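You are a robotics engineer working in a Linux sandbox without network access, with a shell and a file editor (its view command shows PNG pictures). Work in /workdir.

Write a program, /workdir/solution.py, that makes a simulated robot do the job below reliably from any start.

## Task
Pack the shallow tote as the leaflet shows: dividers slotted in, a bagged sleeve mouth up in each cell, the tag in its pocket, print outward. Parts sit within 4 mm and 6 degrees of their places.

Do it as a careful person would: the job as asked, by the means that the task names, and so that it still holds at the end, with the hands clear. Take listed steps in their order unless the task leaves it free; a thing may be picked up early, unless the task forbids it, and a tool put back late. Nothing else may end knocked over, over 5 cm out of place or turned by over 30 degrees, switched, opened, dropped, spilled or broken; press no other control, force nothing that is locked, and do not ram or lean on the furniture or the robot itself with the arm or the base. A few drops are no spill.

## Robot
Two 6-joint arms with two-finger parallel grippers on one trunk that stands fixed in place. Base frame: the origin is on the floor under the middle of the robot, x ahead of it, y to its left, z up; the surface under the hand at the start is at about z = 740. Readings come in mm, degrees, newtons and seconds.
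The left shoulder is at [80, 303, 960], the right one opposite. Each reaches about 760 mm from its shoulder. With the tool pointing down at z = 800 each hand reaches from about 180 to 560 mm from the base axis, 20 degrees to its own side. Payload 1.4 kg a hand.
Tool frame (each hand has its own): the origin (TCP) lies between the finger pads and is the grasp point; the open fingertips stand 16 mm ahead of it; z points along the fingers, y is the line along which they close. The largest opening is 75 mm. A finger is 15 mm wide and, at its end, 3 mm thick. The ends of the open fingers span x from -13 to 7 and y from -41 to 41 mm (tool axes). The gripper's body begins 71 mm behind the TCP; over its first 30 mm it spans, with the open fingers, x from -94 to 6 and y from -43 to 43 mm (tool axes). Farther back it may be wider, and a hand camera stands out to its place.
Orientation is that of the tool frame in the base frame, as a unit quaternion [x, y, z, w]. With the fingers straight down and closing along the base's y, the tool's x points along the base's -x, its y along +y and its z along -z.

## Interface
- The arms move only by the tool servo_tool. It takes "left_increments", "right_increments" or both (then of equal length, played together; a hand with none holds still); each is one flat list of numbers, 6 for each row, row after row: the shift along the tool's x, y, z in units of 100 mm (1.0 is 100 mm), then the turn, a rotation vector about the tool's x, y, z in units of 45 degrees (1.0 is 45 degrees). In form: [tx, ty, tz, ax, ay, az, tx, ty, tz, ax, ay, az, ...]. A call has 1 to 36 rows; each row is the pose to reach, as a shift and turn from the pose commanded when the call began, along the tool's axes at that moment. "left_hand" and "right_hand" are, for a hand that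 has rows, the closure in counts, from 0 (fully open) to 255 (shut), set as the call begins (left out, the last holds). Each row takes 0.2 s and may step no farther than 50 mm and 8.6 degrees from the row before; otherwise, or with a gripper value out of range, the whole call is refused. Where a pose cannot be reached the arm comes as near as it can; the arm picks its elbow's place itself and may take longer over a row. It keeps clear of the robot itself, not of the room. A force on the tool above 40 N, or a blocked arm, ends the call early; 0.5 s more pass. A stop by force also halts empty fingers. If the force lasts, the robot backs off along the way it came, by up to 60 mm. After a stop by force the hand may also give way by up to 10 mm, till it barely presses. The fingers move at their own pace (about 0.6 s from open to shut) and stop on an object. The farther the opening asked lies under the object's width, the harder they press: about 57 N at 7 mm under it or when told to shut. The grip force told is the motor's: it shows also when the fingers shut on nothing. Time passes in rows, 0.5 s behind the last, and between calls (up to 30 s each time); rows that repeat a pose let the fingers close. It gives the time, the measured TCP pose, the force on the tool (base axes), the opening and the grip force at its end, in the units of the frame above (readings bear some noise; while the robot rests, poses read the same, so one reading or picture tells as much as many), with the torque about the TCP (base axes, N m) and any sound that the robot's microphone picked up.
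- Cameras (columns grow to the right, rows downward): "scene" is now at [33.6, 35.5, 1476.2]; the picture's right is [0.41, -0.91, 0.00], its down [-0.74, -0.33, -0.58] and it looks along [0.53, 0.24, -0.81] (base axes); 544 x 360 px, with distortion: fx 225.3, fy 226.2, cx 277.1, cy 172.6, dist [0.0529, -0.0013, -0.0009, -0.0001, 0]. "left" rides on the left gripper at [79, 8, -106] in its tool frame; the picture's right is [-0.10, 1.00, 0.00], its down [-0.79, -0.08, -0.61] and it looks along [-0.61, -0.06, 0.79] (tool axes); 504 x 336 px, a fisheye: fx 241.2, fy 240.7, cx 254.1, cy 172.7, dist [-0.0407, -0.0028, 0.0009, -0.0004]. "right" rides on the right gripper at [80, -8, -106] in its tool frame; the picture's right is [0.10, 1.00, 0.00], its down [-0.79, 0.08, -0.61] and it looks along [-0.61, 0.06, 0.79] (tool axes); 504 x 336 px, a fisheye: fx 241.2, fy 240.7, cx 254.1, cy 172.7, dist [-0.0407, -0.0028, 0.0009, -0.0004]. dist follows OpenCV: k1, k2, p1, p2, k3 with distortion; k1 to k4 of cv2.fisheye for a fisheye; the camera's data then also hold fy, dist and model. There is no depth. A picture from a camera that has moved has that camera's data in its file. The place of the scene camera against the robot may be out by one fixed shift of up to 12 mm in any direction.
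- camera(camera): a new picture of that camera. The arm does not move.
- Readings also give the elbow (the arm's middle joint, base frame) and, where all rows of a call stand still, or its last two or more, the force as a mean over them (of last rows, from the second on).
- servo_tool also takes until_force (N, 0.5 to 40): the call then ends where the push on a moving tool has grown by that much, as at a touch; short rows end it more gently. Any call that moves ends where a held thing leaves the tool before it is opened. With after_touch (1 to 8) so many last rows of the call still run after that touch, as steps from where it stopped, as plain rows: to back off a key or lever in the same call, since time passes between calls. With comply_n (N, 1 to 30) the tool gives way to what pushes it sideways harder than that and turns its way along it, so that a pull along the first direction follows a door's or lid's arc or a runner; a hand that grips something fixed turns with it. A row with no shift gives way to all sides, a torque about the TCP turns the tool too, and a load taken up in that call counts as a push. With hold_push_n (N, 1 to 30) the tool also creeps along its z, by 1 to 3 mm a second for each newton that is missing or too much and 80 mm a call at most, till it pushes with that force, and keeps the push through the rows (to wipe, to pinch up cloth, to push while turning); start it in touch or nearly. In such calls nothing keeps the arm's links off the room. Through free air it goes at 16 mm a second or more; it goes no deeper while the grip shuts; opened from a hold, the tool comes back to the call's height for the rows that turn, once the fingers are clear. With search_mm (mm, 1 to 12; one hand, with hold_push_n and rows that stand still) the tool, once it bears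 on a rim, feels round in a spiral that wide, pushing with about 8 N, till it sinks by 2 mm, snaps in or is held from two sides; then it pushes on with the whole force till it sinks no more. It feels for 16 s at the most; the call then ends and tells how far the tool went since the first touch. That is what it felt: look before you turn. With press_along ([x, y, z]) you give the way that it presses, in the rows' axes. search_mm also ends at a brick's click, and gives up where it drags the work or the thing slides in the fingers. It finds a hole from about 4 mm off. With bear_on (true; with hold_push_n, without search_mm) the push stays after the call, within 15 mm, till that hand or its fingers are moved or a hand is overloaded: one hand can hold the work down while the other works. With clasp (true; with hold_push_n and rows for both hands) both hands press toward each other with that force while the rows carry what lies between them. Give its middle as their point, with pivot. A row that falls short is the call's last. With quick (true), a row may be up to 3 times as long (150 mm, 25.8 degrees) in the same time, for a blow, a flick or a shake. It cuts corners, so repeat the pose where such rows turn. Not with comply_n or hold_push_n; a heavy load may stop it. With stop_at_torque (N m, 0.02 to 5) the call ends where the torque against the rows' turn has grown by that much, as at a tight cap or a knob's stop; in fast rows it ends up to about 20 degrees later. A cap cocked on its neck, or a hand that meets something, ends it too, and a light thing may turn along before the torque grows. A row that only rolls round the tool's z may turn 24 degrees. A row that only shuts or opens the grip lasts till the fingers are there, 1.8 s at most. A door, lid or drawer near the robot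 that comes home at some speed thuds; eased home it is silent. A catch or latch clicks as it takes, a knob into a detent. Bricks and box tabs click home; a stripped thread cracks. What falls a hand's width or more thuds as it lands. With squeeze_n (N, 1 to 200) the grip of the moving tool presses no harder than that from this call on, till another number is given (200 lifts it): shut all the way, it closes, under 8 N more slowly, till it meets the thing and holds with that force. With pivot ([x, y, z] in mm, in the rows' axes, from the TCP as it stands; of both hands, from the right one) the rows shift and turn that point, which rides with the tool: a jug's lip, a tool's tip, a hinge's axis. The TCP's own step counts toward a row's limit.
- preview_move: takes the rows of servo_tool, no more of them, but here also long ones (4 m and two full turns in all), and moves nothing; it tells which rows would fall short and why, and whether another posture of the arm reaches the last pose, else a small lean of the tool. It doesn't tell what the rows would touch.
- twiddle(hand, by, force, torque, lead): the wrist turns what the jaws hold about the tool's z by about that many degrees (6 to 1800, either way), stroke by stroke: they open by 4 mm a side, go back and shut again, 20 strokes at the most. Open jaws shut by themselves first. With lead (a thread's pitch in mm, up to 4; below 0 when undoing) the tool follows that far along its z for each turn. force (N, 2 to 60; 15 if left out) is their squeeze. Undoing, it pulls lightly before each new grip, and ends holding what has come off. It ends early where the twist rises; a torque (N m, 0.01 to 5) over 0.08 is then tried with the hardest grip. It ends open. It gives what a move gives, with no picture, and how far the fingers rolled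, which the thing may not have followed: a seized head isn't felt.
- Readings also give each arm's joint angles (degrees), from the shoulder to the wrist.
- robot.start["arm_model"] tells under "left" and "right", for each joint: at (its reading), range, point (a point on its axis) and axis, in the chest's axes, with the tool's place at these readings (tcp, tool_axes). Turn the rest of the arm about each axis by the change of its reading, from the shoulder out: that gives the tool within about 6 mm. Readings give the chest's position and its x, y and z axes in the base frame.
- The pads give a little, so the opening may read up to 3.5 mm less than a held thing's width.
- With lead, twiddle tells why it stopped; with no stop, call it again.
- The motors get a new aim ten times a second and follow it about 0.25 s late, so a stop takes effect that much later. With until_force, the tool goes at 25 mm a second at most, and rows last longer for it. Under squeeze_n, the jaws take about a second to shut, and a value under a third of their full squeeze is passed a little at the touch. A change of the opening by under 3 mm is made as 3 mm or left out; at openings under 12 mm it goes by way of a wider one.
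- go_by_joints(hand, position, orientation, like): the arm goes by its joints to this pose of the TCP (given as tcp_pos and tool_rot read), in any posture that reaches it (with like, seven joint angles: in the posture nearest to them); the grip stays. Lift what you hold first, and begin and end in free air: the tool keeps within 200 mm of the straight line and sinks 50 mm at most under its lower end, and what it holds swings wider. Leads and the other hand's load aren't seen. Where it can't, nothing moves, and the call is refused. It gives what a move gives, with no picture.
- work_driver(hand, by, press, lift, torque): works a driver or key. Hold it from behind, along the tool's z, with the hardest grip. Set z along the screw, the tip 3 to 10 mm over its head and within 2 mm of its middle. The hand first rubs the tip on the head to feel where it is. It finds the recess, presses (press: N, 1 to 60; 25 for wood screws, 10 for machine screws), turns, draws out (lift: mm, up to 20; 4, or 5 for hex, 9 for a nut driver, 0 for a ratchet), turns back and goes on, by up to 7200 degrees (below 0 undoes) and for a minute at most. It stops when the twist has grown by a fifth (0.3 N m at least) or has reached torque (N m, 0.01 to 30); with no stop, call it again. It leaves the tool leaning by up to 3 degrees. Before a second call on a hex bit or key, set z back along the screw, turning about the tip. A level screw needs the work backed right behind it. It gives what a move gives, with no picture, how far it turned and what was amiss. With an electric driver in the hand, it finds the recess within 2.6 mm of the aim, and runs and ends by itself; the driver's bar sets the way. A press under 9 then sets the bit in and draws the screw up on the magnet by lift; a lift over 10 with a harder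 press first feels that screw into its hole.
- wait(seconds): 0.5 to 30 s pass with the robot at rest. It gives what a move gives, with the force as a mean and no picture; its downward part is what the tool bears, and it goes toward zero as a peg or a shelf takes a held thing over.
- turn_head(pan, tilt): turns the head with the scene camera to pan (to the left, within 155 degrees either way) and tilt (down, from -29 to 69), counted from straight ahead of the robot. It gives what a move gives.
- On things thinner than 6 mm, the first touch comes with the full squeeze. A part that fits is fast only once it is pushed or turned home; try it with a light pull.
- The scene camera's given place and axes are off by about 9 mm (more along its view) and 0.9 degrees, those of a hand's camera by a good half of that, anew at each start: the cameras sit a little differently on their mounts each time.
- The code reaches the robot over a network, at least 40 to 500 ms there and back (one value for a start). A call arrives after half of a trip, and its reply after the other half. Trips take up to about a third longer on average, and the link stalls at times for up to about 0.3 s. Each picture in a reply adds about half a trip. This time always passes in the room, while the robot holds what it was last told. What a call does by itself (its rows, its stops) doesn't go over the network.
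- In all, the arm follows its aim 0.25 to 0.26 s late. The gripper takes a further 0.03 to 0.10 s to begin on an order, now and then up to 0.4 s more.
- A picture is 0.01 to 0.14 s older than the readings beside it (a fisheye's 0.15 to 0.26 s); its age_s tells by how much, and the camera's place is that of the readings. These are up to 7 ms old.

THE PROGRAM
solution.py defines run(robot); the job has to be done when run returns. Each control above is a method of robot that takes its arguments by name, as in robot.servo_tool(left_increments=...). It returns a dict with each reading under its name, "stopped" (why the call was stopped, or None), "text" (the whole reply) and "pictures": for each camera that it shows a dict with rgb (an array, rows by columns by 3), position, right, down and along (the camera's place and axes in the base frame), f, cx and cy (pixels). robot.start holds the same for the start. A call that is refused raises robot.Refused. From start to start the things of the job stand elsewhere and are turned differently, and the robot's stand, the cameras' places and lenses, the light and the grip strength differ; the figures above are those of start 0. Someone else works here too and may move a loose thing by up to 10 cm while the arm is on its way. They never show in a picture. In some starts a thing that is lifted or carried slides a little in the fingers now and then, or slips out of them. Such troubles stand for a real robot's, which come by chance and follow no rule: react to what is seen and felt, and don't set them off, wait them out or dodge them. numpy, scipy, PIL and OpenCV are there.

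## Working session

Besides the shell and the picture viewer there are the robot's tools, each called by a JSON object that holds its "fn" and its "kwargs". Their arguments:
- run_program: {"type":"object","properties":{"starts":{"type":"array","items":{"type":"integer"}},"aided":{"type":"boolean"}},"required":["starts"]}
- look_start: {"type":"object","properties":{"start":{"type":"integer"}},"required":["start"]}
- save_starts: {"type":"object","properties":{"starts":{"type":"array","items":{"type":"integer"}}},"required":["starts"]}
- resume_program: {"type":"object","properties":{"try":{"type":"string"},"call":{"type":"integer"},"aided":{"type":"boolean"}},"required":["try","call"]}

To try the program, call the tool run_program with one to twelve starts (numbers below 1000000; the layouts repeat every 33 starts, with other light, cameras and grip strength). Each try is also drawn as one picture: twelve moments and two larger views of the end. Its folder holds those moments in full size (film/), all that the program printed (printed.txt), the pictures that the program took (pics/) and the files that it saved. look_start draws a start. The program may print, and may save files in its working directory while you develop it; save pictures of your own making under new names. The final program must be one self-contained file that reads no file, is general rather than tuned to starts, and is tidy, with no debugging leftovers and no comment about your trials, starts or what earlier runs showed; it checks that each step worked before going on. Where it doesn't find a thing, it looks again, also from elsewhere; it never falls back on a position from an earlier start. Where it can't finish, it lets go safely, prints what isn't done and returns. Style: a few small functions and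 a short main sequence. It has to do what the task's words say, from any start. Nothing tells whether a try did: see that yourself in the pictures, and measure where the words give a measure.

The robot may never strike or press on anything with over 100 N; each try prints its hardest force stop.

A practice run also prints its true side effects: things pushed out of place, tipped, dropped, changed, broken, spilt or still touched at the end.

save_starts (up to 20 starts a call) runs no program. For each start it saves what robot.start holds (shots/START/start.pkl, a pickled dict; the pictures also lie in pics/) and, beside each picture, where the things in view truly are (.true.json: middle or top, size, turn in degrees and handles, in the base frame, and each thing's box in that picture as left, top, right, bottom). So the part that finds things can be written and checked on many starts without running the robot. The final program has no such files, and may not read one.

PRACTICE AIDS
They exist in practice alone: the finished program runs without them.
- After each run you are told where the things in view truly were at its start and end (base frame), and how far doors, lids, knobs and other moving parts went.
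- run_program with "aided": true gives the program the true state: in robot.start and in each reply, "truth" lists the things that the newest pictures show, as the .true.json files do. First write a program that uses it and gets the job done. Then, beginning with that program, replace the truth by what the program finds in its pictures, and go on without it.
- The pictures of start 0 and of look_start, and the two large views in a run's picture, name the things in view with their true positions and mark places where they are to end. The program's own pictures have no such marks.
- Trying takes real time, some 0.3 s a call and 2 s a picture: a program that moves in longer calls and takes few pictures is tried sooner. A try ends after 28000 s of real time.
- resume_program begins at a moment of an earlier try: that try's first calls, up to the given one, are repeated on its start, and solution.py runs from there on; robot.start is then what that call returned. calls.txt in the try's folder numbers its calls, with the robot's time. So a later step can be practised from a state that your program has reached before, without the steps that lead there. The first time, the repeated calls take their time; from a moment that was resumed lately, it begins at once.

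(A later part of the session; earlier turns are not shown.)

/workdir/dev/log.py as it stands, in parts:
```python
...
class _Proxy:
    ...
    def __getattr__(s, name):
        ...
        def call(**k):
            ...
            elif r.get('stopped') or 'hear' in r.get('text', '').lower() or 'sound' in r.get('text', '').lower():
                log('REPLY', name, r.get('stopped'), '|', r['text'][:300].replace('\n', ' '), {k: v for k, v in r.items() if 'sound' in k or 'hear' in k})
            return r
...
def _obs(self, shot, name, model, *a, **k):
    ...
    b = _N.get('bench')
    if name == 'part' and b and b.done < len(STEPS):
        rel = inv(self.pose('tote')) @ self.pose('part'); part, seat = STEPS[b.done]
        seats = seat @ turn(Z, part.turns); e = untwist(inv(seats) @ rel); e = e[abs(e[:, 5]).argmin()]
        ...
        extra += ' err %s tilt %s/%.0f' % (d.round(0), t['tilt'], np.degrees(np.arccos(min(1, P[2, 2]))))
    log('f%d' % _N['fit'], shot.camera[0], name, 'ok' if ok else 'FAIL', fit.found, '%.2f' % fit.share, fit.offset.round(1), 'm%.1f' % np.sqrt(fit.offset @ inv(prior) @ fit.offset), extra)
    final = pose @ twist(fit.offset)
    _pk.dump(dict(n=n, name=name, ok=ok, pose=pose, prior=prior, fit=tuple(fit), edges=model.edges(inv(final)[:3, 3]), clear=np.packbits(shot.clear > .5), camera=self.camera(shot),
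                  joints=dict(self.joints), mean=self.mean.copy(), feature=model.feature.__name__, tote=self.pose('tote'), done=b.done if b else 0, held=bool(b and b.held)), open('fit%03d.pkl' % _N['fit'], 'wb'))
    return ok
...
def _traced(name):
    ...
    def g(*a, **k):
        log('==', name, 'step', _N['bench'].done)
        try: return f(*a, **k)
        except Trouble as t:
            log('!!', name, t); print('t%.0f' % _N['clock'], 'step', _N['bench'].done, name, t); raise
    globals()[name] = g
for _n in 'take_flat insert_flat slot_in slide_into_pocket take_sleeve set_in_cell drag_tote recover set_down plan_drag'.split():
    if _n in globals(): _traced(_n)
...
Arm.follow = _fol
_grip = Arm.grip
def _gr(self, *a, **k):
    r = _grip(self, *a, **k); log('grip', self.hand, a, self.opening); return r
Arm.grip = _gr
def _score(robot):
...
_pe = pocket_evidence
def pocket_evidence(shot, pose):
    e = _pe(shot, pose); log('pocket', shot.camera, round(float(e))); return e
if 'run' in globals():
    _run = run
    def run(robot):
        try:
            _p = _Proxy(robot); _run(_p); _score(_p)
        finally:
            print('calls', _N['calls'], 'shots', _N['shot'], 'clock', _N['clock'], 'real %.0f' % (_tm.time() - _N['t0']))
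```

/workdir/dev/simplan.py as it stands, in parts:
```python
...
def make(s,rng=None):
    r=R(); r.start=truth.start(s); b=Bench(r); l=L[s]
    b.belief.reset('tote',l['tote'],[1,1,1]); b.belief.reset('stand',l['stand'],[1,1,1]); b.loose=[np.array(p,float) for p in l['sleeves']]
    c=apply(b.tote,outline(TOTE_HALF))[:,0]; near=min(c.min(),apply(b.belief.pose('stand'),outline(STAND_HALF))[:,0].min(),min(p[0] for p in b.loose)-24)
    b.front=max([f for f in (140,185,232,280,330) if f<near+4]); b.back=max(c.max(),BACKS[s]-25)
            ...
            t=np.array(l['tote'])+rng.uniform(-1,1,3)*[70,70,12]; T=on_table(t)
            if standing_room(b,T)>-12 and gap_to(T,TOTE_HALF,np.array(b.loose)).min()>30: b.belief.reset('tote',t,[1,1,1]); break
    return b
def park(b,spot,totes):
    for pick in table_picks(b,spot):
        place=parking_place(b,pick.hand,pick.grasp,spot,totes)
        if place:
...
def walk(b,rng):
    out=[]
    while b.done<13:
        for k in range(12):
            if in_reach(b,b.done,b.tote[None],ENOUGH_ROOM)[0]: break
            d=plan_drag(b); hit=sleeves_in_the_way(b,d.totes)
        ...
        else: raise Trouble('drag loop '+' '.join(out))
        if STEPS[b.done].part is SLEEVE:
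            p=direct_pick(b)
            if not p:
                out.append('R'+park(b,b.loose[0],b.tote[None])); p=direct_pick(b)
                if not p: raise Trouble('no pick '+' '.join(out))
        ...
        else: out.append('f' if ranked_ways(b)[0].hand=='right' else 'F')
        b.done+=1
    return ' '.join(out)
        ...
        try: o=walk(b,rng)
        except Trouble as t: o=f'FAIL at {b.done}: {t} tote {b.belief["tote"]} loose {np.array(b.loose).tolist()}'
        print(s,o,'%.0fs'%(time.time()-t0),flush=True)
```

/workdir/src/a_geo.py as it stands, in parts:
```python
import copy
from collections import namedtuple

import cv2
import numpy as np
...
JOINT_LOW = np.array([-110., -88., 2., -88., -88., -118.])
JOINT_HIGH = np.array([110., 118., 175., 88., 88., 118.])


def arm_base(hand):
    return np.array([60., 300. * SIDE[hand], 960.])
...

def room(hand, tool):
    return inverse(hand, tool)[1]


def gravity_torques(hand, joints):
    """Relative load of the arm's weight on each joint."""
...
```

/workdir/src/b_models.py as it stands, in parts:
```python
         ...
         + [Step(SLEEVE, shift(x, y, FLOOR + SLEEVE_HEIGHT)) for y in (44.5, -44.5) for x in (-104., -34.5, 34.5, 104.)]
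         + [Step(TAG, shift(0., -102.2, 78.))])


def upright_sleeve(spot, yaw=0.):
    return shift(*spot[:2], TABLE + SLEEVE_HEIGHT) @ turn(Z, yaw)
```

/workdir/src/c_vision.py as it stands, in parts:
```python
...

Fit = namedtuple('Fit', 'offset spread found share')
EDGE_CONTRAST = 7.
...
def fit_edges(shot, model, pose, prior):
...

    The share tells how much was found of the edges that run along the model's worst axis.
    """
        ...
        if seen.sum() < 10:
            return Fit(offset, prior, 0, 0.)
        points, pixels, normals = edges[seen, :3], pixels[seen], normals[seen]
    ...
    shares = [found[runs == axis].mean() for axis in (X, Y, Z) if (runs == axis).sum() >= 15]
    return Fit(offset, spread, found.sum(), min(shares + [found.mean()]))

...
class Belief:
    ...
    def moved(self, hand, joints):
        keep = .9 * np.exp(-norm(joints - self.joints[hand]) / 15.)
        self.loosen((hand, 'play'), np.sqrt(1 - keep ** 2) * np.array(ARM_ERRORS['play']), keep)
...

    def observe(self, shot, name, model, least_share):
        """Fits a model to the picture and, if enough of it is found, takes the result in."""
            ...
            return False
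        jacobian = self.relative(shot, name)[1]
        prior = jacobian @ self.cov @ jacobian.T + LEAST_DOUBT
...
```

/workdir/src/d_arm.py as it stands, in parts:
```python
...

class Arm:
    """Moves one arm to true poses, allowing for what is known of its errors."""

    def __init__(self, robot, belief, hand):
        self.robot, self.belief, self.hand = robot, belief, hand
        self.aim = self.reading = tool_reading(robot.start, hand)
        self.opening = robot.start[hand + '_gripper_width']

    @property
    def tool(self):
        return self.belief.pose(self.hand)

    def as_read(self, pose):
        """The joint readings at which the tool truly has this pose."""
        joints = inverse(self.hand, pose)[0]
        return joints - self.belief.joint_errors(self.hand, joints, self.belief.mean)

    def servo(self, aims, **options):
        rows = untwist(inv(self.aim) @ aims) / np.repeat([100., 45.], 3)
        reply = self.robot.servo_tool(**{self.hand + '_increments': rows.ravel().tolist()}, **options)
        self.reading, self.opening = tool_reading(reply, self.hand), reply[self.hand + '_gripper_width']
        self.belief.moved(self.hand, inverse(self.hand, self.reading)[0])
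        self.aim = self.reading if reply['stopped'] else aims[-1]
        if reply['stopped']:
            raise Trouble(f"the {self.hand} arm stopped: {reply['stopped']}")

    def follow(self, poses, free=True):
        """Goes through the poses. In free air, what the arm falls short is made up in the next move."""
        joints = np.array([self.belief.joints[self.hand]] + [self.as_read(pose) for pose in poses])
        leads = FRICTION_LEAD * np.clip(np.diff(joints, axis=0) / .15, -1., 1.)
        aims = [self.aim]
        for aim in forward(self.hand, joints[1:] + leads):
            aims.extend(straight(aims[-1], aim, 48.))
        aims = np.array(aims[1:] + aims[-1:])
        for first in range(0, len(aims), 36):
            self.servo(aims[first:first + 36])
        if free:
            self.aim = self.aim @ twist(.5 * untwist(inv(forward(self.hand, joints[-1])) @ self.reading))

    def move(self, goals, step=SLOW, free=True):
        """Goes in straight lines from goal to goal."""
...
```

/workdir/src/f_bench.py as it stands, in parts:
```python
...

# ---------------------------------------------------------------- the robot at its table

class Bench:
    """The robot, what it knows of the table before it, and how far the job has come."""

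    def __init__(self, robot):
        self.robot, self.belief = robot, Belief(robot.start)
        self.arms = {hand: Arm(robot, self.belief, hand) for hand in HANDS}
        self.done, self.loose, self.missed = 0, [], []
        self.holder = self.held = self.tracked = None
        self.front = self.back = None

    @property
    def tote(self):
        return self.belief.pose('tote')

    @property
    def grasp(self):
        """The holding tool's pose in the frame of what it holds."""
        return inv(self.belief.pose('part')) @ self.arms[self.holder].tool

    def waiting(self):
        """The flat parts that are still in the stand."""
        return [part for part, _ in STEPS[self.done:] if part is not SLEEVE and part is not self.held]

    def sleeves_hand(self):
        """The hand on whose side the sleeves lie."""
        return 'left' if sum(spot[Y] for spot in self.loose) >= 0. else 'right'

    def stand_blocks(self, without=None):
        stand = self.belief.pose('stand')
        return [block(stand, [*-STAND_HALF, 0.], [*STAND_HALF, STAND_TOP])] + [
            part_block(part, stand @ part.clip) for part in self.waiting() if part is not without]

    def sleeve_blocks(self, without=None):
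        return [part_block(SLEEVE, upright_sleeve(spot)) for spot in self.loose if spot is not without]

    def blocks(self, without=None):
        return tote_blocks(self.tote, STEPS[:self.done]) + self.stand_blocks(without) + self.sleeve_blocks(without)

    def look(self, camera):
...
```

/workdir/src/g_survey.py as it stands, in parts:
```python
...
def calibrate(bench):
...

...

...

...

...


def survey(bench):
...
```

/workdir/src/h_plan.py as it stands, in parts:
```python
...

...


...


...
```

View /tmp/a.png

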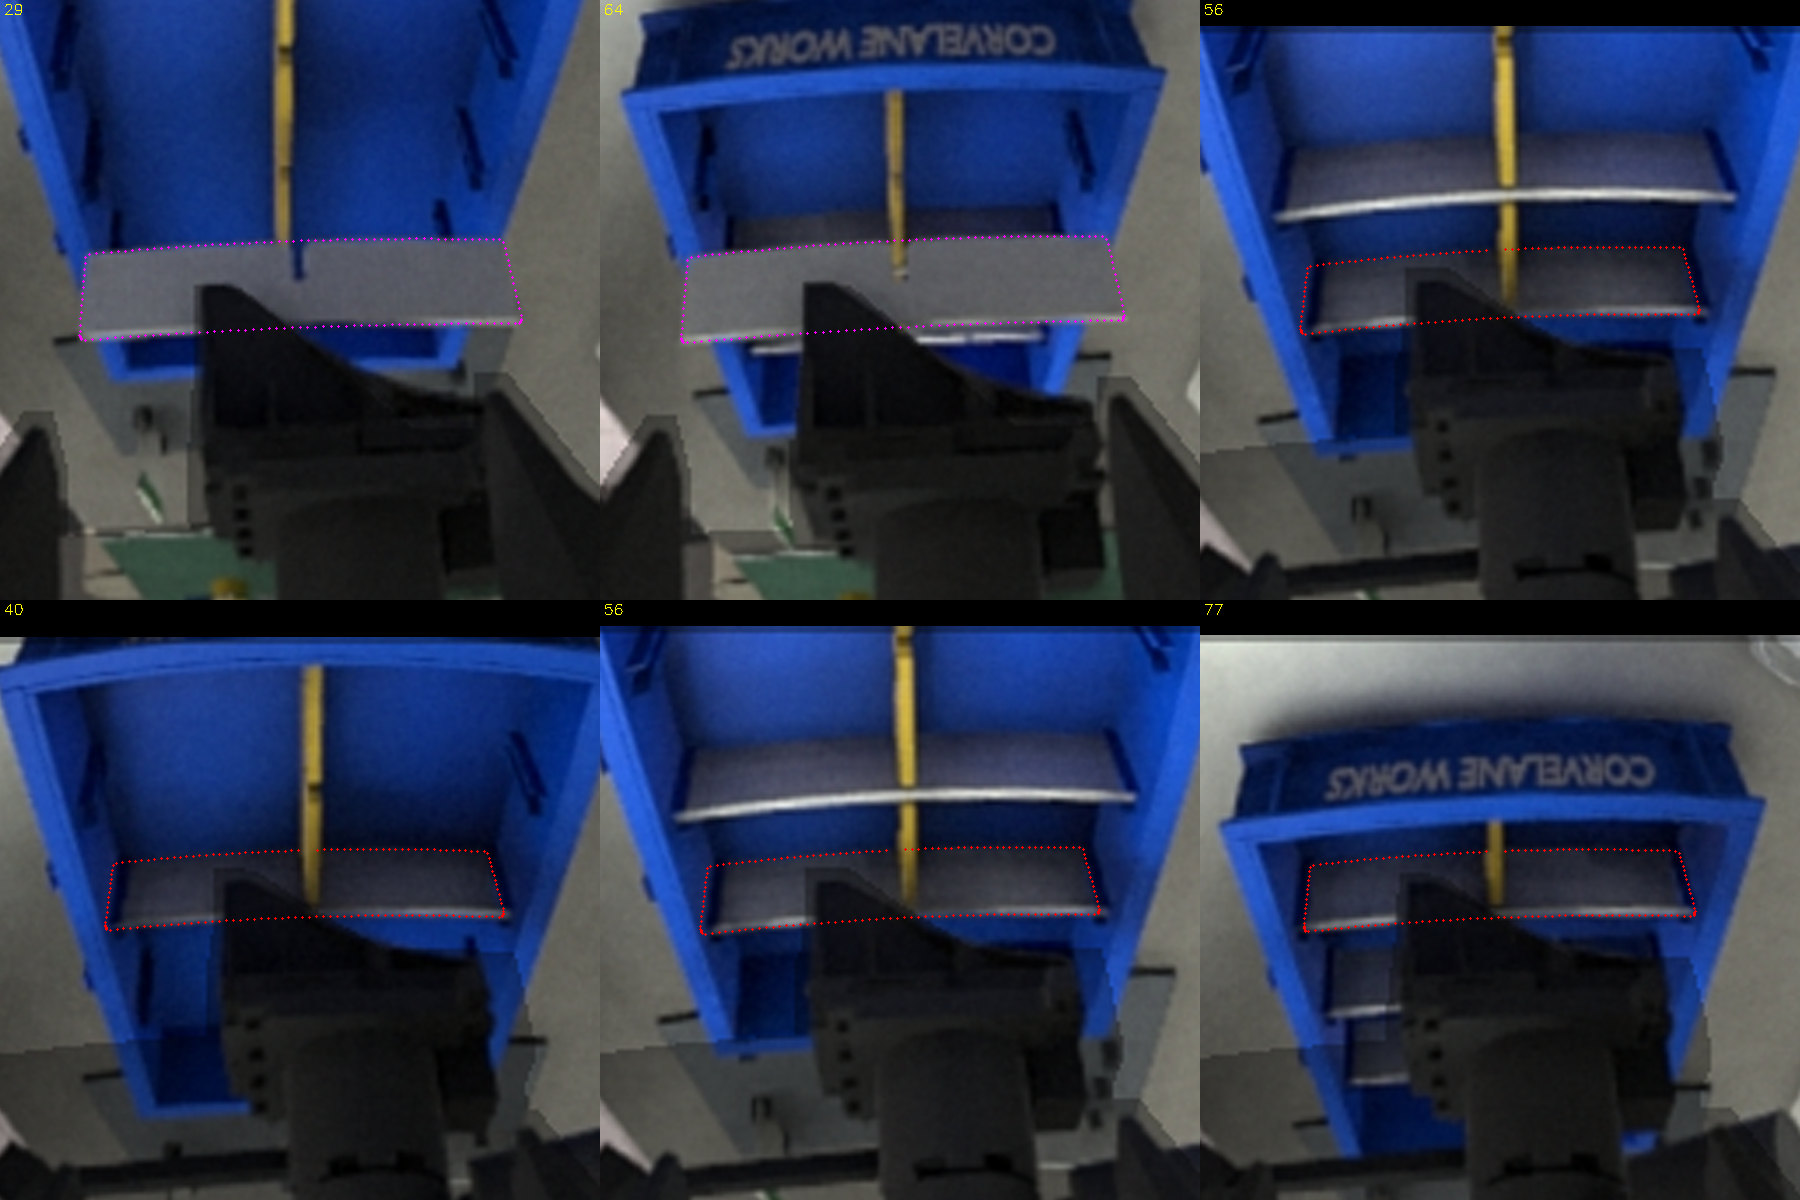

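```bash
cd /workdir; cp -r src /tmp/src_v1; python - <<'E'
import sys; sys.path.insert(0,'dev')
from ed import *
sub('a_geo.py','''JOINT_HIGH = np.array([110., 118., 175., 88., 88., 118.])
''','''JOINT_HIGH = np.array([110., 118., 175., 88., 88., 118.])
DECK_LOW, DECK_HIGH = np.array([-90., -440., 800.]), np.array([160., 440., 870.])
CAMERA_BODY = np.array([86., 0., -116.])
''','''def room(hand, tool):
    return inverse(hand, tool)[1]
''','''def room(hand, tool):
    """The room to the arm's limits, and between its camera and the deck that the arms stand on."""
    camera = (tool @ shift(*CAMERA_BODY))[..., :3, 3] - DECK_HIGH - 25.
    return np.minimum(inverse(hand, tool)[1], np.maximum(camera[..., X], camera[..., Z]))
''')
sub('b_models.py','shift(0., -102.2, 78.)','shift(0., -102.2, 80.)',
'''def upright_sleeve(spot, yaw=0.):
    return shift(*spot[:2], TABLE + SLEEVE_HEIGHT) @ turn(Z, yaw)
''','''def upright_sleeve(spot):
    return shift(*spot[:2], TABLE + SLEEVE_HEIGHT)
''')
sub('c_vision.py',"'offset spread found share'","'offset spread surprise found share even_share'",
'The share tells how much was found of the edges that run along the model\'s worst axis.','The even share tells how much was found of the edges that run along the model\'s worst axis.',
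'return Fit(offset, prior, 0, 0.)','return Fit(offset, prior, 0., 0, 0., 0.)',
'''    return Fit(offset, spread, found.sum(), min(shares + [found.mean()]))''',
'''    return Fit(offset, spread, np.sqrt(offset @ inv(prior) @ offset), found.sum(), found.mean(), min(shares + [found.mean()]))''',
"keep = .9 * np.exp(-norm(joints - self.joints[hand]) / 15.)","keep = np.exp(-np.sqrt(norm(joints - self.joints[hand]) / 15.))")
between('c_vision.py','    def observe(','        jacobian = self.relative(shot, name)[1]','''    def observe(self, shot, name, model, least_share=.5, least_even_share=.3, doubts=()):
        """Fits a model to the picture, with these further doubts, and takes a sound result in. Tells if it did."""
        before = self.cov.copy()
        for key, sigma in doubts:
            self.loosen(key, sigma)
        fit = self.fit(shot, name, model)
        if fit.found < 15 or fit.share < least_share or fit.even_share < least_even_share or fit.surprise > 3.8:
            self.cov = before
            return False
''')
between('d_arm.py','class Arm:',None,'''class Arm:
    """Moves one arm to true poses, allowing for what is known of its errors."""

    def __init__(self, robot, belief, hand):
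        self.robot, self.belief, self.hand = robot, belief, hand
        self.aim, self.gripping = tool_reading(robot.start, hand), False
        self.read(robot.start)

    @property
    def tool(self):
        return self.belief.pose(self.hand)

    def read(self, reply):
        self.reading, self.opening = tool_reading(reply, self.hand), reply[self.hand + '_gripper_width']
        self.belief.moved(self.hand, inverse(self.hand, self.reading)[0])
        if self.gripping and self.opening < .7:
            self.gripping = False
            raise Trouble(f'what the {self.hand} hand held has slipped out')

    def as_read(self, pose):
        """The joint readings at which the tool truly has this pose."""
        joints = inverse(self.hand, pose)[0]
        return joints - self.belief.joint_errors(self.hand, joints, self.belief.mean)

    def servo(self, aims, **options):
        rows = untwist(inv(self.aim) @ aims) / np.repeat([100., 45.], 3)
        reply = self.robot.servo_tool(**{self.hand + '_increments': rows.ravel().tolist()}, **options)
        self.aim = tool_reading(reply, self.hand) if reply['stopped'] else aims[-1]
        self.read(reply)
        if reply['stopped']:
            raise Trouble(f"the {self.hand} arm stopped: {reply['stopped']}")

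    def follow(self, poses, free=True):
        """Goes through the poses. In free air, what the arm falls short is made up in the next move."""
        joints = np.array([self.belief.joints[self.hand]] + [self.as_read(pose) for pose in poses])
        leads = FRICTION_LEAD * np.clip(np.diff(joints, axis=0) / .15, -1., 1.)
        aims = [self.aim]
        for aim in forward(self.hand, joints[1:] + leads):
            aims.extend(straight(aims[-1], aim, 48.))
        aims = np.array(aims[1:] + 2 * aims[-1:])
        for first in range(0, len(aims), 36):
            self.servo(aims[first:first + 36])
        if free:
            short = untwist(inv(forward(self.hand, joints[-1])) @ self.reading)
            self.aim = self.aim @ twist(short * min(.5, 4. / norm(short)))

    def move(self, goals, step=SLOW, free=True):
        """Goes in straight lines from goal to goal."""
        poses = [self.tool]
        for goal in goals:
            poses.extend(straight(poses[-1], goal, step))
        self.follow(poses[1:], free)

    def reach(self, goal, tolerance):
        """Goes straight to a pose in free air, and makes sure that it got there."""
        for _ in range(3):
            self.move([goal])
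            miss = norm((self.tool - goal)[:3, 3])
            if miss < tolerance:
                return
        if miss > 2.5 * tolerance:
            raise Trouble(f'something is in the way of the {self.hand} hand')

    def rise(self, height):
        self.move([shift(z=height) @ self.tool], free=False)

    def rest(self):
        self.follow(route(self.hand, self.tool, rest_pose(self.hand)))

    def set_opening(self, opening):
        self.gripping = False
        self.servo(np.array([self.aim]), **{self.hand + '_hand': int(round(255 * (1 - opening / FULL_OPENING)))})

    def grip(self, name, width):
        """Shuts the fingers on something of this width, and opens them again if that is not what they meet."""
        before = self.opening
        self.set_opening(0.)
        if not max(width - 4., .8) < self.opening < width + 3.:
            self.set_opening(before)
            raise Trouble(f'the {name} was not gripped')
        self.gripping = True
''')
between('e_find.py','def pocket_evidence',None,'''def pocket_evidence(shot, pose):
    """How much the blue just outside the tote's outline speaks for a pocket on its -y side rather than its +y side."""
    eye, evidence = inv(pose)[:3, 3], 0.
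    for side in (-1, 1):
        points = grid(np.arange(-36., 37., 3.), [105. * side], np.arange(8., 51., 3.))
        rays = points + (eye - points) * np.linspace(-.4, .6, 200)[:, None, None]
        walls = TOTE_FOOT + 1.5 + (TOTE_HALF - TOTE_FOOT) * rays[..., Z:] / RIM
        behind = ((abs(rays[..., :2]) < walls).all(-1) & (abs(rays[..., Z] - RIM / 2) < RIM / 2 + 1.)).any(0)
        pixels = shot.project(apply(pose, points))
        seen = ~behind & (sample(shot.clear, pixels) > .99)
        evidence -= side * (seen * (sample(is_blue(shot.rgb).astype(np.float32), pixels) / 100. - .3)).sum()
    return evidence
''')
between('f_bench.py','# ---------------------------------------------------------------- the robot at its table',None,'''# ---------------------------------------------------------------- the robot at its table

SLIDE = np.array([1.5, .1, 1.5, .1, 1., .1])


class Bench:
    """The robot, what it knows of the table before it, and how far the job has come."""

    def __init__(self, robot):
        self.robot, self.belief = robot, Belief(robot.start)
        self.arms = {hand: Arm(robot, self.belief, hand) for hand in HANDS}
        self.todo, self.placed = list(STEPS), []
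        self.in_stand = [LONG, *CROSSES, TAG]
        self.loose, self.missed = [], []        # poses of the sleeves on the table; spots that held none
        self.stray = None                       # pose in the tote of the next part, if it lies there out of its seat
        self.tracked = self.holder = None       # the part last seen, and the hand that holds it
        self.front = self.back = None           # between which x the tote may stand
        self.busy = False                       # a part has been taken and not yet seen in its new place

    @property
    def tote(self):
        return self.belief.pose('tote')

    @property
    def part(self):
        return self.belief.pose('part')

    @property
    def grasp(self):
        """The holding tool's pose in the frame of what it holds."""
        return inv(self.part) @ self.arms[self.holder].tool

    def sleeves_hand(self):
        """The hand on whose side the sleeves lie, across the tote from the stand."""
        return 'left' if self.belief['stand'][Y] < self.belief['tote'][Y] else 'right'

    def stand_blocks(self, without=None):
        stand = self.belief.pose('stand')
        return [block(stand, [*-STAND_HALF, 0.], [*STAND_HALF, STAND_TOP])] + [
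            part_block(part, stand @ part.clip) for part in self.in_stand if part is not without]

    def blocks(self, without=None):
        sleeves = [part_block(SLEEVE, pose) for pose in self.loose if pose is not without]
        return tote_blocks(self.tote, self.placed) + self.stand_blocks(without) + sleeves

    def look(self, camera):
        """A new picture, with the robot's own arms masked."""
        reply = self.robot.camera(camera=camera)
        shot, hulls = Shot(camera, reply['pictures'][camera]), []
        for hand, arm in self.arms.items():
            arm.read(reply)
            own = [apply(arm.tool, points) for points in gripper_hulls(arm.opening)]
            hulls += own if hand == camera else arm_hulls(hand, arm.tool, arm.opening)
        shot.clear = shot.without([apply(inv(self.belief.camera(shot)), points) for points in hulls])
        return shot

    def track(self, part, anchor, pose, sigma):
        self.tracked = part
        self.belief.track(anchor, pose, sigma)

    def model(self, name):
        """Those edges of a thing that nothing hides."""
        whole = {'tote': TOTE_MODEL, 'stand': stand_model(self.in_stand), 'part': self.tracked and self.tracked.model}[name]
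        pose, blocks = self.belief.pose(name), self.blocks() + [block(np.eye(4), DECK_LOW, DECK_HIGH)]
        if self.holder and name != 'part':
            blocks.append(part_block(self.tracked, self.part))

        def edges(eye):
            rows = whole.edges(eye)
            return rows[~hidden(blocks, apply(pose, eye), apply(pose, rows[:, :3]))]

        return whole._replace(edges=edges)

    def see(self, shot, name):
        """Finds a thing about where it was. A hand's camera also allows for a shift of it, or for play in the arm."""
        if name != 'part':
            doubts = [(name, [8., 8., 3.]), ((shot.camera, 'play'), [.6] * 6)]
        else:
            doubts = [(name, 5. * SLIDE if self.holder else [10., 10., 1., 1., 1., 0.])]
        observe = partial(self.belief.observe, shot, name, self.model(name))
        return (observe() or shot.camera in HANDS and observe(doubts=doubts)
                or name == 'part' and observe(least_even_share=0.))

    def find(self, name, shots):
        """Sees the tote or the stand in one of these pictures at least."""
        self.belief.loosen(name, [.3, .3, .1])
        if not any([self.see(shot, name) for shot in shots]):
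            raise Trouble(f'the {name} is not where it was')

    def travel(self, hand, goal):
        """Goes to a pose over the things on the table, sending the other arm away if it is in the way."""
        arm, other = self.arms[hand], self.arms[OTHER[hand]]
        height = TRAVEL_HEIGHT + (30. if self.holder == hand and self.tracked is TAG else 0.)
        poses = route(hand, arm.tool, goal, height)
        if arms_gap(hand, poses, other.tool).min() < 15. and self.holder != other.hand:
            other.rest()
        arm.follow(poses)

    def close_on(self, hand, part, pose, grasp):
        """Grips the part that stands at this pose, and follows it from then on."""
        arm = self.arms[hand]
        arm.grip(part.name, part.size[Y])
        off_centre = untwist(grasp @ inv(arm.tool) @ pose) * [1, 0, 1, 0, 1, 0]
        self.track(part, hand, inv(grasp) @ twist(off_centre), [2., .3, 2., .4, 1., .3])
        self.holder, self.stray, self.busy = hand, None, True

    def carry(self, poses, step=SLOW, free=True):
        """Takes the held part through these poses in the tote's frame."""
        self.arms[self.holder].move(self.tote @ np.array(poses) @ self.grasp, step, free)

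    def release(self, rise):
        arm, self.holder = self.arms[self.holder], None
        self.belief.track(None, self.part, [1.] * 6)
        arm.set_opening(loose_grip(self.tracked))
        arm.rise(rise)
''')
sub('a_geo.py','from collections import namedtuple\n','from collections import namedtuple\nfrom functools import partial\n')
sub('g_survey.py',"finger_model(arm.opening), .3)","finger_model(arm.opening), .3)")
between('g_survey.py','def best_guess','def open_table','''def best_guess(bench, shot, name, model, guesses, sigma=(12., 12., 3.)):
    """Takes the guess at a thing's place from which the most of its outline is found. Tells if it held."""
    def trial(guess):
        belief = copy.deepcopy(bench.belief)
        belief.reset(name, guess, sigma)
        return belief

    def found(guess):
        fit = trial(guess).fit(shot, name, model)
        return fit.found * fit.even_share

    best = trial(max(guesses, key=found)) if len(guesses) else None
    if best and best.observe(shot, name, model, .4, .4):
        bench.belief.mean, bench.belief.cov = best.mean, best.cov
        return True
    return False


def find_tote(bench, shot):
    """Finds the tote afresh. Of its two turns, the one nearer to its last is taken."""
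    guesses = tote_guesses(shot, bench.belief.camera(shot))
    flips = [180. * (abs(wrap(guess[2] - bench.belief['tote'][2])) > 90.) for guess in guesses]
    return best_guess(bench, shot, 'tote', TOTE_MODEL, [guess + [0., 0., flip] for guess, flip in zip(guesses, flips)])


def find_stand(bench, shot):
    """Finds the stand by the yellow divider or, once that is out, round its last place."""
    search = partial(best_guess, bench, shot, 'stand', stand_model(bench.in_stand))
    if any(part is LONG for part in bench.in_stand):
        return search(stand_guesses(shot, bench.belief.camera(shot)))
    steps, last = np.arange(-105., 106., 30.), bench.belief['stand']
    return search([last]) or search(last + grid(steps, steps, [-10., 0., 10.])) or not bench.in_stand


def find_pocket(bench, overview):
    """Turns the tote's frame so that the pocket is toward -y, looking along the long walls until that is plain."""
    evidence = pocket_evidence(overview, bench.belief.relative(overview, 'tote')[0])
    views = [(hand, bench.tote @ shift(0., y, 25.) @ turn(Z, 90.)) for hand in HANDS for y in (-120., 120.)]
    for hand, wall in sorted(views, key=lambda view: norm(view[1][:3, 3] - arm_base(view[0]))):
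        if look_across(bench, hand, wall):
            shot = bench.look(hand)
            if bench.see(shot, 'tote'):
                evidence += pocket_evidence(shot, bench.belief.relative(shot, 'tote')[0])
                if abs(evidence) > 80.:
                    break
    if evidence < 0:
        bench.belief.mean[bench.belief.index['tote']] += [0., 0., 180.]


''')
between('g_survey.py','def find_sleeves',None,'''def find_sleeves(bench, shot):
    """Lists the likeliest spots of the sleeves that are still on the table."""
    spots = [spot for spot in sleeve_spots(shot, bench.belief.camera(shot), open_table(bench, shot), bench.belief['tote'])
             if spot[X] > bench.front and min(norm(spot[:2] - arm_base(hand)[:2]) for hand in HANDS) < 710.]
    spots.sort(key=lambda spot: -spot[2] / (1. + sum(norm(spot[:2] - missed) < 25. for missed in bench.missed)))
    off_table = bench.tracked is SLEEVE and (bench.holder is not None or bench.stray is not None)
    bench.loose = [upright_sleeve(spot) for spot in spots[:sum(step.part is SLEEVE for step in bench.todo) - off_table]]


def find_stray(bench, hand):
    """Looks whether the part that has gone from a hand stands in the tote."""
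    part, lost = bench.tracked, bench.part
    if gap_to(bench.tote, TOTE_HALF, lost[None, :3, 3])[0] < 60. and look_across(bench, hand, shift(*lost[:2, 3], TABLE + 30.)):
        shot = bench.look(hand)
        bench.find('tote', [shot])
        seats = [step.seat @ shift(y=y) for step in bench.todo if step.part is part for y in (-12., 0., 12.)[::1 if part is SLEEVE else -1]]
        bench.track(part, 'tote', np.eye(4), [1.] * 6)
        if best_guess(bench, shot, 'part', part.model, untwist(np.array(seats)), [6., 6., 2., 2., 2., .5]):
            bench.stray = inv(bench.tote) @ bench.part


def survey(bench):
    """Finds the things on the table with the head's camera, turning it if they are not found."""
    for hand in HANDS:
        bench.travel(hand, rest_pose(hand))
    for pan, tilt in HEAD_POSES:
        bench.robot.turn_head(pan=pan, tilt=tilt)
        shot = bench.look('scene')
        if find_tote(bench, shot) and find_stand(bench, shot):
            if bench.front is None:
                find_pocket(bench, shot)
                find_bounds(bench, shot)
            return find_sleeves(bench, shot)
    raise Trouble('the tote and the stand were not both found')
''')
between('h_plan.py','Way = ','# ---------------------------------------------------------------- choosing where to drag','''Way = namedtuple('Way', 'hand grasp seat merit')
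Pick = namedtuple('Pick', 'hand grasp opening sleeve pose merit')
ENOUGH_ROOM, AMPLE_ROOM = 12., 24.
FLAT_OPENING, WALL_OPENING, SLEEVE_OPENINGS = 24., 32., (70., 63., 57.)
YAWS = np.arange(0., 360., 15.)


def loose_grip(part):
    """An opening that just frees a part."""
    return part.size[Y] + 10.


def room_over(hand, tools, height=70.):
    """The room to reach a pose and to rise from it."""
    return np.minimum(room(hand, tools), room(hand, shift(z=height) @ tools))


def flat_source(bench, part):
    """The thing in which a flat part waits, and its pose there."""
    return ('stand', part.clip) if bench.stray is None or part is not bench.todo[0].part else ('tote', bench.stray)


def ways(bench, ahead=0):
    """The ways to do a coming step that keep the gripper clear of things, wherever the tote may stand."""
    part, seat = bench.todo[ahead]
    holding = bench.holder and ahead == 0
    seats, options = seat @ turn(Z, part.turns), np.array([bench.grasp]) if holding else part.grasps
    gaps = clearance(seats[:, None] @ options, loose_grip(part), tote_blocks(np.eye(4), bench.placed + bench.todo[:ahead]))
    found = []
    for hand in [bench.holder] if holding else HANDS:
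        usable, merits = gaps > min(1.5, gaps.max() - 1.), 5. * np.minimum(gaps, 8.)
        if part is not SLEEVE and not holding:
            source, pose = flat_source(bench, part)
            picks = bench.belief.pose(source) @ pose @ options
            reach = room_over(hand, picks, 45.)
            usable &= (reach > ENOUGH_ROOM) & (clearance(picks, FLAT_OPENING, bench.stand_blocks(part)) > 2.)
            merits += np.minimum(reach, 40.)
        found += [Way(hand, options[j], seats[i], merits[i, j]) for i, j in np.argwhere(usable)]
    return found


def ranked_ways(bench):
    """The ways to do the next step with the tote where it is, the best first."""
    rated = [(room_over(way.hand, bench.tote @ way.seat @ way.grasp), way) for way in ways(bench)]
    rated.sort(key=lambda pair: -min(pair[0], 50.) - pair[1].merit)
    usable = [way for reach, way in rated if reach > (0. if bench.holder else ENOUGH_ROOM)]
    if not usable:
        raise Trouble(f"the {bench.todo[0].part.name}'s seat is out of reach")
    return usable


def sleeve_pick(bench, hand, grasp, sleeve):
    """How best to reach a sleeve with this grasp, or None."""
    poses = sleeve @ turn(Z, YAWS)
    reach = room_over(hand, poses @ grasp, 60.)
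    poses, reach = poses[reach > ENOUGH_ROOM], reach[reach > ENOUGH_ROOM]
    for opening in SLEEVE_OPENINGS if len(poses) else ():
        gap = clearance(poses @ grasp, opening, bench.blocks(without=sleeve))
        roll = abs(inverse(hand, poses @ grasp)[0][:, -1])
        merit = np.where(gap > 2.5, np.minimum(reach, 40.) + 3. * np.minimum(gap, 15.) - .1 * roll + opening - 70., -np.inf)
        if merit.max() > -np.inf:
            return Pick(hand, grasp, opening, sleeve, poses[merit.argmax()], merit.max())


def next_sleeves(bench):
    """The sleeve that is astray in the tote, or else those on the table, the farthest from the sleeves' hand first."""
    base = arm_base(bench.sleeves_hand())
    return [bench.tote @ bench.stray] if bench.stray is not None else sorted(bench.loose, key=lambda pose: -norm(pose[:3, 3] - base))


def direct_pick(bench):
    """A pick that ends in the next cell, or None."""
    options = list({(way.hand, way.grasp.tobytes()): way for way in ranked_ways(bench)}.values())
    for least_merit in (55., -np.inf):
        for sleeve in next_sleeves(bench):
            picks = [sleeve_pick(bench, way.hand, way.grasp, sleeve) for way in options]
            picks = [pick for pick in picks if pick and pick.merit > least_merit]
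            if picks:
                return max(picks, key=lambda pick: pick.merit)


def table_picks(bench, sleeve):
    """The ways to take a sleeve that is only to be set down elsewhere on the table, the best first."""
    picks = [sleeve_pick(bench, hand, grasp, sleeve) for hand in HANDS for grasp in TABLE_GRASPS]
    return sorted(filter(None, picks), key=lambda pick: -pick.merit + 60. * pick.grasp[Z, Z])


def parking_place(bench, pick, totes):
    """How to set a picked sleeve down within easy reach, clear of the tote in all these poses; or None."""
    spots = grid(np.arange(bench.front + 55., bench.back - 20., 15.), np.arange(-300., 620., 15.))
    easy = abs(norm(spots - arm_base(bench.sleeves_hand())[:2], axis=1) - 380.) < 120.
    others = np.array([pose[:2, 3] for pose in bench.loose if pose is not pick.sleeve] + [[0., 0.]])
    free = np.minimum(norm(spots[:, None] - others, axis=-1).min(1) - 30., np.minimum(
        gap_to(totes, TOTE_HALF, spots).min(0), gap_to(bench.belief.pose('stand'), STAND_HALF, spots)))
    merit = 8. * np.minimum(free, 80.) - norm(spots - pick.pose[:2, 3], axis=1)
    for index in np.argsort(-merit):
        place = easy[index] and free[index] > 55. and sleeve_pick(bench, pick.hand, pick.grasp, upright_sleeve(spots[index]))
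        if place:
            return place


''')
sub('h_plan.py','''def in_reach(bench, index, totes, margin):
    """Whether a step can be done with the tote in each of these poses."""
    choosing_sleeve = STEPS[index].part is SLEEVE and not (bench.holder and index == bench.done)''',
'''def in_reach(bench, ahead, totes, margin):
    """Whether a coming step can be done with the tote in each of these poses."""
    choosing_sleeve = bench.todo[ahead].part is SLEEVE and not (bench.holder and ahead == 0)''',
'for way in ways(bench, index):','for way in ways(bench, ahead):',
'spots = np.array(bench.loose).reshape(-1, 2)','spots = np.array(bench.loose).reshape(-1, 4, 4)[:, :2, 3]',
'''    for index in range(bench.done, len(STEPS)):
        alive[alive] = in_reach(bench, index,''','''    for ahead in range(len(bench.todo)):
        alive[alive] = in_reach(bench, ahead,''',
'table_picks(bench, spot) and not bench.holder else 1e4 for spot in bench.loose','table_picks(bench, sleeve) and not bench.holder else 1e4 for sleeve in bench.loose')
open('src/i_job.py','w').write('''

# ---------------------------------------------------------------- watching a part

def watch(bench, cameras):
    """Sees the tote and then the part, with each of these cameras. Tells if the part was seen."""
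    shots = [bench.look(camera) for camera in cameras]
    bench.find('tote', shots)
    if bench.holder:
        bench.belief.loosen('part', SLIDE)
    return any([bench.see(shot, 'part') for shot in shots[::-1]])


def misplacement(bench, pose):
    """How far the two ends of the part lie from where they would in this pose in the tote, along its axes."""
    ends = np.outer([-.5, .5], [0. if bench.tracked is SLEEVE else bench.tracked.size[X], 0., 0.])
    return abs(apply(inv(bench.tote @ pose) @ bench.part, ends) - ends).max(0)


def settle(bench, pose, tolerance):
    """Corrects the held part's place until the hand's own camera sees it at this pose in the tote."""
    for _ in range(4):
        if bench.tracked is SLEEVE:
            watch(bench, [bench.holder])
        else:
            bench.find('tote', [bench.look(bench.holder)])
        if (misplacement(bench, pose) < tolerance).all():
            break
        bench.carry([pose])


def check_seated(bench, seat, cameras):
    """Makes sure that the part that was let go sits in its seat."""
    part = bench.tracked
    bench.track(part, 'tote', seat, [3., 3., .5, .2, .2, .01] if part is SLEEVE else [1.5, 1., 2., 1., 1., .5])
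    if not watch(bench, cameras):
        raise Trouble(f'the {part.name} is not seen in its seat')
    bench.busy, miss = False, misplacement(bench, seat)
    if norm(miss) > 2.8 if part is SLEEVE else (miss > [6., 3.5, 4.]).any():
        bench.stray = inv(bench.tote) @ bench.part
        raise Trouble(f'the {part.name} is not in the middle of its seat')


# ---------------------------------------------------------------- the dividers and the tag

def take_flat(bench, hand, part, grasp):
    arm, (source, pose) = bench.arms[hand], flat_source(bench, part)
    arm.set_opening(FLAT_OPENING)
    bench.travel(hand, shift(z=45.) @ bench.belief.pose(source) @ pose @ grasp)
    bench.find(source, [bench.look(hand)])
    standing = bench.belief.pose(source) @ pose
    arm.move([shift(z=28.) @ standing @ grasp])
    arm.reach(standing @ grasp, 2.5)
    bench.close_on(hand, part, standing, grasp)
    bench.in_stand = [other for other in bench.in_stand if other is not part]
    arm.rise(40.)


def slot_in(bench, seat):
    """Sets one end of the divider against its wall, lowers the other end and slides the divider home."""
    length, _, height = bench.tracked.size
    end = np.sign(bench.grasp[X, 3])
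    corner = shift(end * length / 2, 0., -height)

    def entering(along, above_floor, rise):
        return seat @ corner @ shift(end * along, 0., above_floor) @ turn(Y, end * np.degrees(rise / length)) @ inv(corner)

    above_rim, below_rim = RIM - FLOOR + 5., RIM - FLOOR - 5.
    bench.carry([entering(-6., above_rim, 16.)])
    settle(bench, entering(-6., above_rim, 16.), [2.5, 2., 3.])
    bench.carry([entering(-6., below_rim, 16.), entering(4., below_rim, 16.), entering(4., below_rim, 0.)], 4., free=False)
    settle(bench, entering(0., below_rim, 0.), [10., 1.6, 10.])
    bench.carry([entering(1., below_rim - 12., 0.), entering(0., -4., 0.)], 5., free=False)


def slide_into_pocket(bench, seat):
    """Sets the tag's foot against the tote's rim and slides it down the wall."""
    bench.carry([shift(0., -6., RIM - 5.) @ seat])
    settle(bench, shift(0., -6., RIM - 5.) @ seat, [1.5, 2., 3.])
    bench.carry([shift(0., -6., RIM - 14.) @ seat, shift(0., 2.5, RIM - 14.) @ seat, shift(0., 2., RIM - 26.) @ seat], 4., free=False)
    bench.carry([shift(z=-4.) @ seat], 5., free=False)


def insert_flat(bench, seat):
    """Puts the held divider or tag in its seat, with the other cameras looking on, and lets go of it there."""
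    hand, part, over_seat = bench.holder, bench.tracked, shift(z=RIM + 16.) @ seat
    bench.travel(hand, bench.tote @ over_seat @ bench.grasp)
    bench.find('tote', [bench.look(hand)])
    helped = look_across(bench, OTHER[hand], bench.tote @ shift(z=15.) @ seat, [bench.tote @ seat @ bench.grasp])
    cameras = [hand, 'scene'] + [OTHER[hand]] * helped
    for _ in range(3):
        watch(bench, cameras)
        (slide_into_pocket if part is TAG else slot_in)(bench, seat)
        watch(bench, cameras)
        if (misplacement(bench, seat) < [8., 4.5, 8.]).all():
            bench.release(55.)
            return check_seated(bench, seat, cameras[::2] if helped else cameras)
        bench.carry([shift(z=30.) @ inv(bench.tote) @ bench.part, over_seat], free=False)
    raise Trouble(f'the {part.name} does not go into its seat')


def place_flat(bench):
    if not bench.holder:
        way = ranked_ways(bench)[0]
        take_flat(bench, way.hand, bench.todo[0].part, way.grasp)
    insert_flat(bench, ranked_ways(bench)[0].seat)


# ---------------------------------------------------------------- the sleeves

def take_sleeve(bench, pick):
    arm, standing = bench.arms[pick.hand], pick.pose
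    arm.set_opening(pick.opening)
    bench.travel(pick.hand, shift(z=60.) @ standing @ pick.grasp)
    bench.loose = [pose for pose in bench.loose if pose is not pick.sleeve]
    bench.track(SLEEVE, None, standing, [8., 8., 1.5, .5, .5, .01])
    for height, tolerance in ((22., 5.), (0., 2.5)):
        if not bench.see(bench.look(pick.hand), 'part'):
            bench.missed.append(standing[:2, 3])
            bench.busy, bench.stray = bench.stray is not None, None
            raise Trouble('a sleeve is not where it was')
        standing = shift(*(bench.part - standing)[:3, 3]) @ standing
        arm.reach(shift(z=height) @ standing @ pick.grasp, tolerance)
    bench.close_on(pick.hand, SLEEVE, standing, pick.grasp)


def park_sleeve(bench, sleeves, totes):
    """Moves one of these sleeves to a free place within easy reach."""
    for sleeve in sleeves:
        for pick in table_picks(bench, sleeve):
            place = parking_place(bench, pick, totes)
            if place:
                take_sleeve(bench, pick)
                return set_down(bench, place)
    raise Trouble('no sleeve can be moved to a better place')


def set_down(bench, place):
    hand, standing = bench.holder, place.pose @ bench.grasp
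    bench.travel(hand, shift(z=30.) @ standing)
    bench.arms[hand].move([shift(z=4.) @ standing, shift(z=-3.) @ standing], free=False)
    bench.release(45.)
    bench.loose.append(place.sleeve)
    bench.busy = False


def set_in_cell(bench, seat):
    """Lets go of the held sleeve just over the middle of its cell's floor, since a touch there would push it aside."""
    hand = bench.holder
    bench.travel(hand, bench.tote @ shift(z=RIM + 8.) @ seat @ bench.grasp)
    watch(bench, [hand])
    bench.carry([shift(z=RIM - 8.) @ seat, shift(z=3.) @ seat])
    settle(bench, shift(z=1.5) @ seat, [1.1, 1.1, 2.])
    bench.release(55.)
    check_seated(bench, seat, [hand])


def place_sleeve(bench):
    for _ in range(2):
        if not bench.holder:
            pick = direct_pick(bench)
            take_sleeve(bench, pick) if pick else park_sleeve(bench, next_sleeves(bench), bench.tote[None])
    if not bench.holder:
        raise Trouble('no sleeve is within reach')
    set_in_cell(bench, ranked_ways(bench)[0].seat)


# ---------------------------------------------------------------- the tote

def drag_tote(bench, drag):
    arm = bench.arms[drag.hand]
    arm.set_opening(WALL_OPENING)
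    bench.travel(drag.hand, shift(z=50.) @ bench.tote @ drag.grip)
    bench.find('tote', [bench.look(drag.hand)])
    arm.move([shift(z=30.) @ bench.tote @ drag.grip])
    arm.reach(bench.tote @ drag.grip, 3.5)
    arm.grip("tote's rim", 12.)
    try:
        arm.follow(drag.totes[1:] @ drag.grip, free=False)
    finally:
        tote = arm.tool @ inv(drag.grip)
        bench.belief.reset('tote', [*tote[:2, 3], angle_of(*tote[:2, X])], [4., 4., 2.])
        arm.set_opening(WALL_OPENING)
    arm.rise(50.)
    bench.find('tote', [bench.look(drag.hand)])


def bring_within_reach(bench):
    """Drags the tote, after clearing its way, until the next step can be done."""
    for count in range(10):
        if in_reach(bench, 0, bench.tote[None], ENOUGH_ROOM)[0]:
            return
        if count == 0 and bench.placed:
            survey(bench)
        drag = plan_drag(bench)
        in_the_way = [sleeve for sleeve, hit in zip(bench.loose, sleeves_in_the_way(bench, drag.totes)) if hit]
        if in_the_way:
            park_sleeve(bench, in_the_way, drag.totes)
        else:
            drag_tote(bench, drag)
    raise Trouble('the tote cannot be brought within reach')


# ---------------------------------------------------------------- the job

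def recover(bench):
    """Looks for a part that has gone missing, and at the whole table afresh."""
    if bench.holder and not bench.arms[bench.holder].gripping:
        bench.belief.track(None, bench.part, [1.] * 6)
        bench.holder = None
    if bench.busy and not bench.holder:
        hand = min(HANDS, key=lambda hand: norm((bench.arms[hand].tool - bench.part)[:3, 3]))
        bench.busy = False
        find_stray(bench, hand)
    survey(bench)


def do_step(bench):
    """Does the next step, starting over from what is seen whenever something goes wrong."""
    for attempt in range(8):
        try:
            if attempt or not bench.placed:
                recover(bench)
            bring_within_reach(bench)
            (place_sleeve if bench.todo[0].part is SLEEVE else place_flat)(bench)
            return bench.placed.append(bench.todo.pop(0))
        except Trouble as trouble:
            reason = trouble
    raise reason


def run(robot):
    bench = Bench(robot)
    calibrate(bench)
    try:
        while bench.todo:
            do_step(bench)
    except Trouble as trouble:
        print(f'Not done: {trouble}.')
    for arm in bench.arms.values():
        arm.rest()
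''')
sub('/workdir/dev/log.py',"b and b.done < len(STEPS)","b and b.todo","STEPS[b.done]","b.todo[0]","'%.2f' % fit.share","'%.2f/%.2f' % (fit.share, fit.even_share)",
"done=b.done if b else 0, held=bool(b and b.held)","done=len(b.placed) if b else 0, held=bool(b and b.holder)","_N['bench'].done","len(_N['bench'].placed)",
"drag_tote recover set_down plan_drag","drag_tote recover set_down plan_drag find_stray survey check_seated",
"_grip = Arm.grip","_grip = Arm.set_opening","Arm.grip = _gr","Arm.set_opening = _gr","log('grip', self.hand, a, self.opening)","log('grip', self.hand, float(a[0]), self.opening)",
"r['text'][:300]","r['text'][:30]",
"log('!!', name, t); print(","log('!!', name, t)\n            if not getattr(t, 'told', 0): t.told = 1; print(", "name, t); raise","name, t)\n            raise")
sub('/workdir/dev/simplan.py',"b.loose=[np.array(p,float) for p in l['sleeves']]","b.loose=[upright_sleeve(p) for p in l['sleeves']]","min(p[0] for p in b.loose)","min(p[0,3] for p in b.loose)",
"np.array(b.loose)).min()","np.array(b.loose)[:,:2,3]).min()","parking_place(b,pick.hand,pick.grasp,spot,totes)","parking_place(b,pick,totes)","place.spot","place.sleeve","while b.done<13","while b.todo","in_reach(b,b.done,","in_reach(b,0,",
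"STEPS[b.done].part","b.todo[0].part","park(b,b.loose[0],","park(b,next_sleeves(b)[0],","p.spot","p.sleeve","b.done+=1","st=b.todo.pop(0); b.placed.append(st); b.in_stand=[p for p in b.in_stand if p is not st.part]","{b.done}","{len(b.placed)}","np.array(b.loose).tolist()","[p[:2,3].round().tolist() for p in b.loose]")
E
python dev/build.py log.py; (python dev/simplan.py 0 17 > /tmp/p0.txt &  python dev/simplan.py 17 33 > /tmp/p1.txt; wait); cat /tmp/p0.txt /tmp/p1.txt | cut -c1-200
```

```text
0 Dl17(-30,-90,15) f Pl0 Dr17(-45,60,-38) f f f s s s s s s s RPl44 s Dl17(-15,0,98) f 2s
1 f f f f s s s s s s s s f 0s
2 Dr17(-15,-15,8) f f f Pl0 Dl17(-15,90,-68) f s s s s s s RPl51 s RPl51 s f 2s
3 F Pl0 Dr17(-30,-30,22) f f f s s s s s s s RPl35 s f 1s
4 F f Pr0 Dr17(-15,15,38) f f s s s s s s S s f 1s
5 f f f Dr17(-75,30,-8) f s s s s s S s Dr17(30,90,-38) RPl44 s f 1s
6 F f f Pr0 Dr17(-15,-30,8) f s s s s S s s RPr35 s Dl17(-75,15,-68) f 1s
7 f f f f s s Pl0 Dr17(-120,15,0) s s s S s RPl51 s f 2s
8 f f Dr17(0,15,22) f f s s s s s s s s f 1s
9 f f f f s s Pl0 Dr17(-15,120,0) s s s s S s f 2s
10 Pl9 Dr17(-120,0,0) f f f f s s s s s s s RPl35 s Dr17(30,-30,-45) f 2s
11 Pl9 Dr17(-45,-45,15) f f f f s s s s s s RPl44 s RPl35 s f 1s
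12 f f Dr17(-45,-15,-15) f f s s s s s s s s Dl17(-30,105,82) f 1s
13 f f f Pl0 Dr17(-90,30,15) f s s s s s s RPl35 s RPl35 s Dr17(-15,-45,0) f 2s
14 f f f f Pl9 Dr17(-15,105,0) s s s s Pl9 Dl17(-60,0,0) s s s RPl44 s Dr17(60,-15,-75) f 2s
15 f f f f s s s s s s s S f 0s
16 f f f Pl0 Dl17(-120,75,-68) f s s s s s s RPl44 s RPl35 s f 2s
17 f f f f s s s s s S s RPl35 s f 0s
18 f f f f s s Pl0 Dr17(-75,75,22) s s s s S RPl35 s f 2s
19 f Dr17(45,-45,15) f f f s s s s s s s s Dl17(0,0,-75) f 1s
20 f f f Pl0 Dr17(-45,60,0) f s s s s s s s Dr17(0,60,0) s f 2s
21 f f Dr17(-60,-45,-15) f f s s s S s s RPl44 s RPl35 s f 1s
22 Pl0 Dr17(-135,-45,22) f f f f s s s s s RPl51 s RPl44 s RPl44 s f 2s
23 F f Dr17(30,-15,-15) f f s s s s s s s s Dl17(0,90,-60) F 1s
24 f f f f S s s Dr17(-15,30,-8) s s s S S Dr17(0,-15,30) f 1s
25 f f Dr17(-15,0,-8) f f s s s s s s s s Dr17(-15,-45,0) f 1s
26 f f f f s s s Dr17(-45,45,0) s s s s s f 1s
27 Dr17(-60,30,-8) f f f f s s s s s s RPl51 s RPl35 s Dr17(30,-30,-68) f 1s
28 f f f Pl0 Dr17(-105,0,-15) f s s s s s s s s f 2s
29 f f Dr17(-75,60,52) f f s s s s s s s s f 1s
30 F f f f s s s s s s RPl44 s RPl35 s f 0s
31 F f f f s s s s s s s RPl35 s Dl17(0,0,75) F 1s
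32 Dr17(-75,-45,22) f f f f s s Pl0 Dr17(-45,90,-8) s s s s RPl51 s RPl35 s f 2s
```

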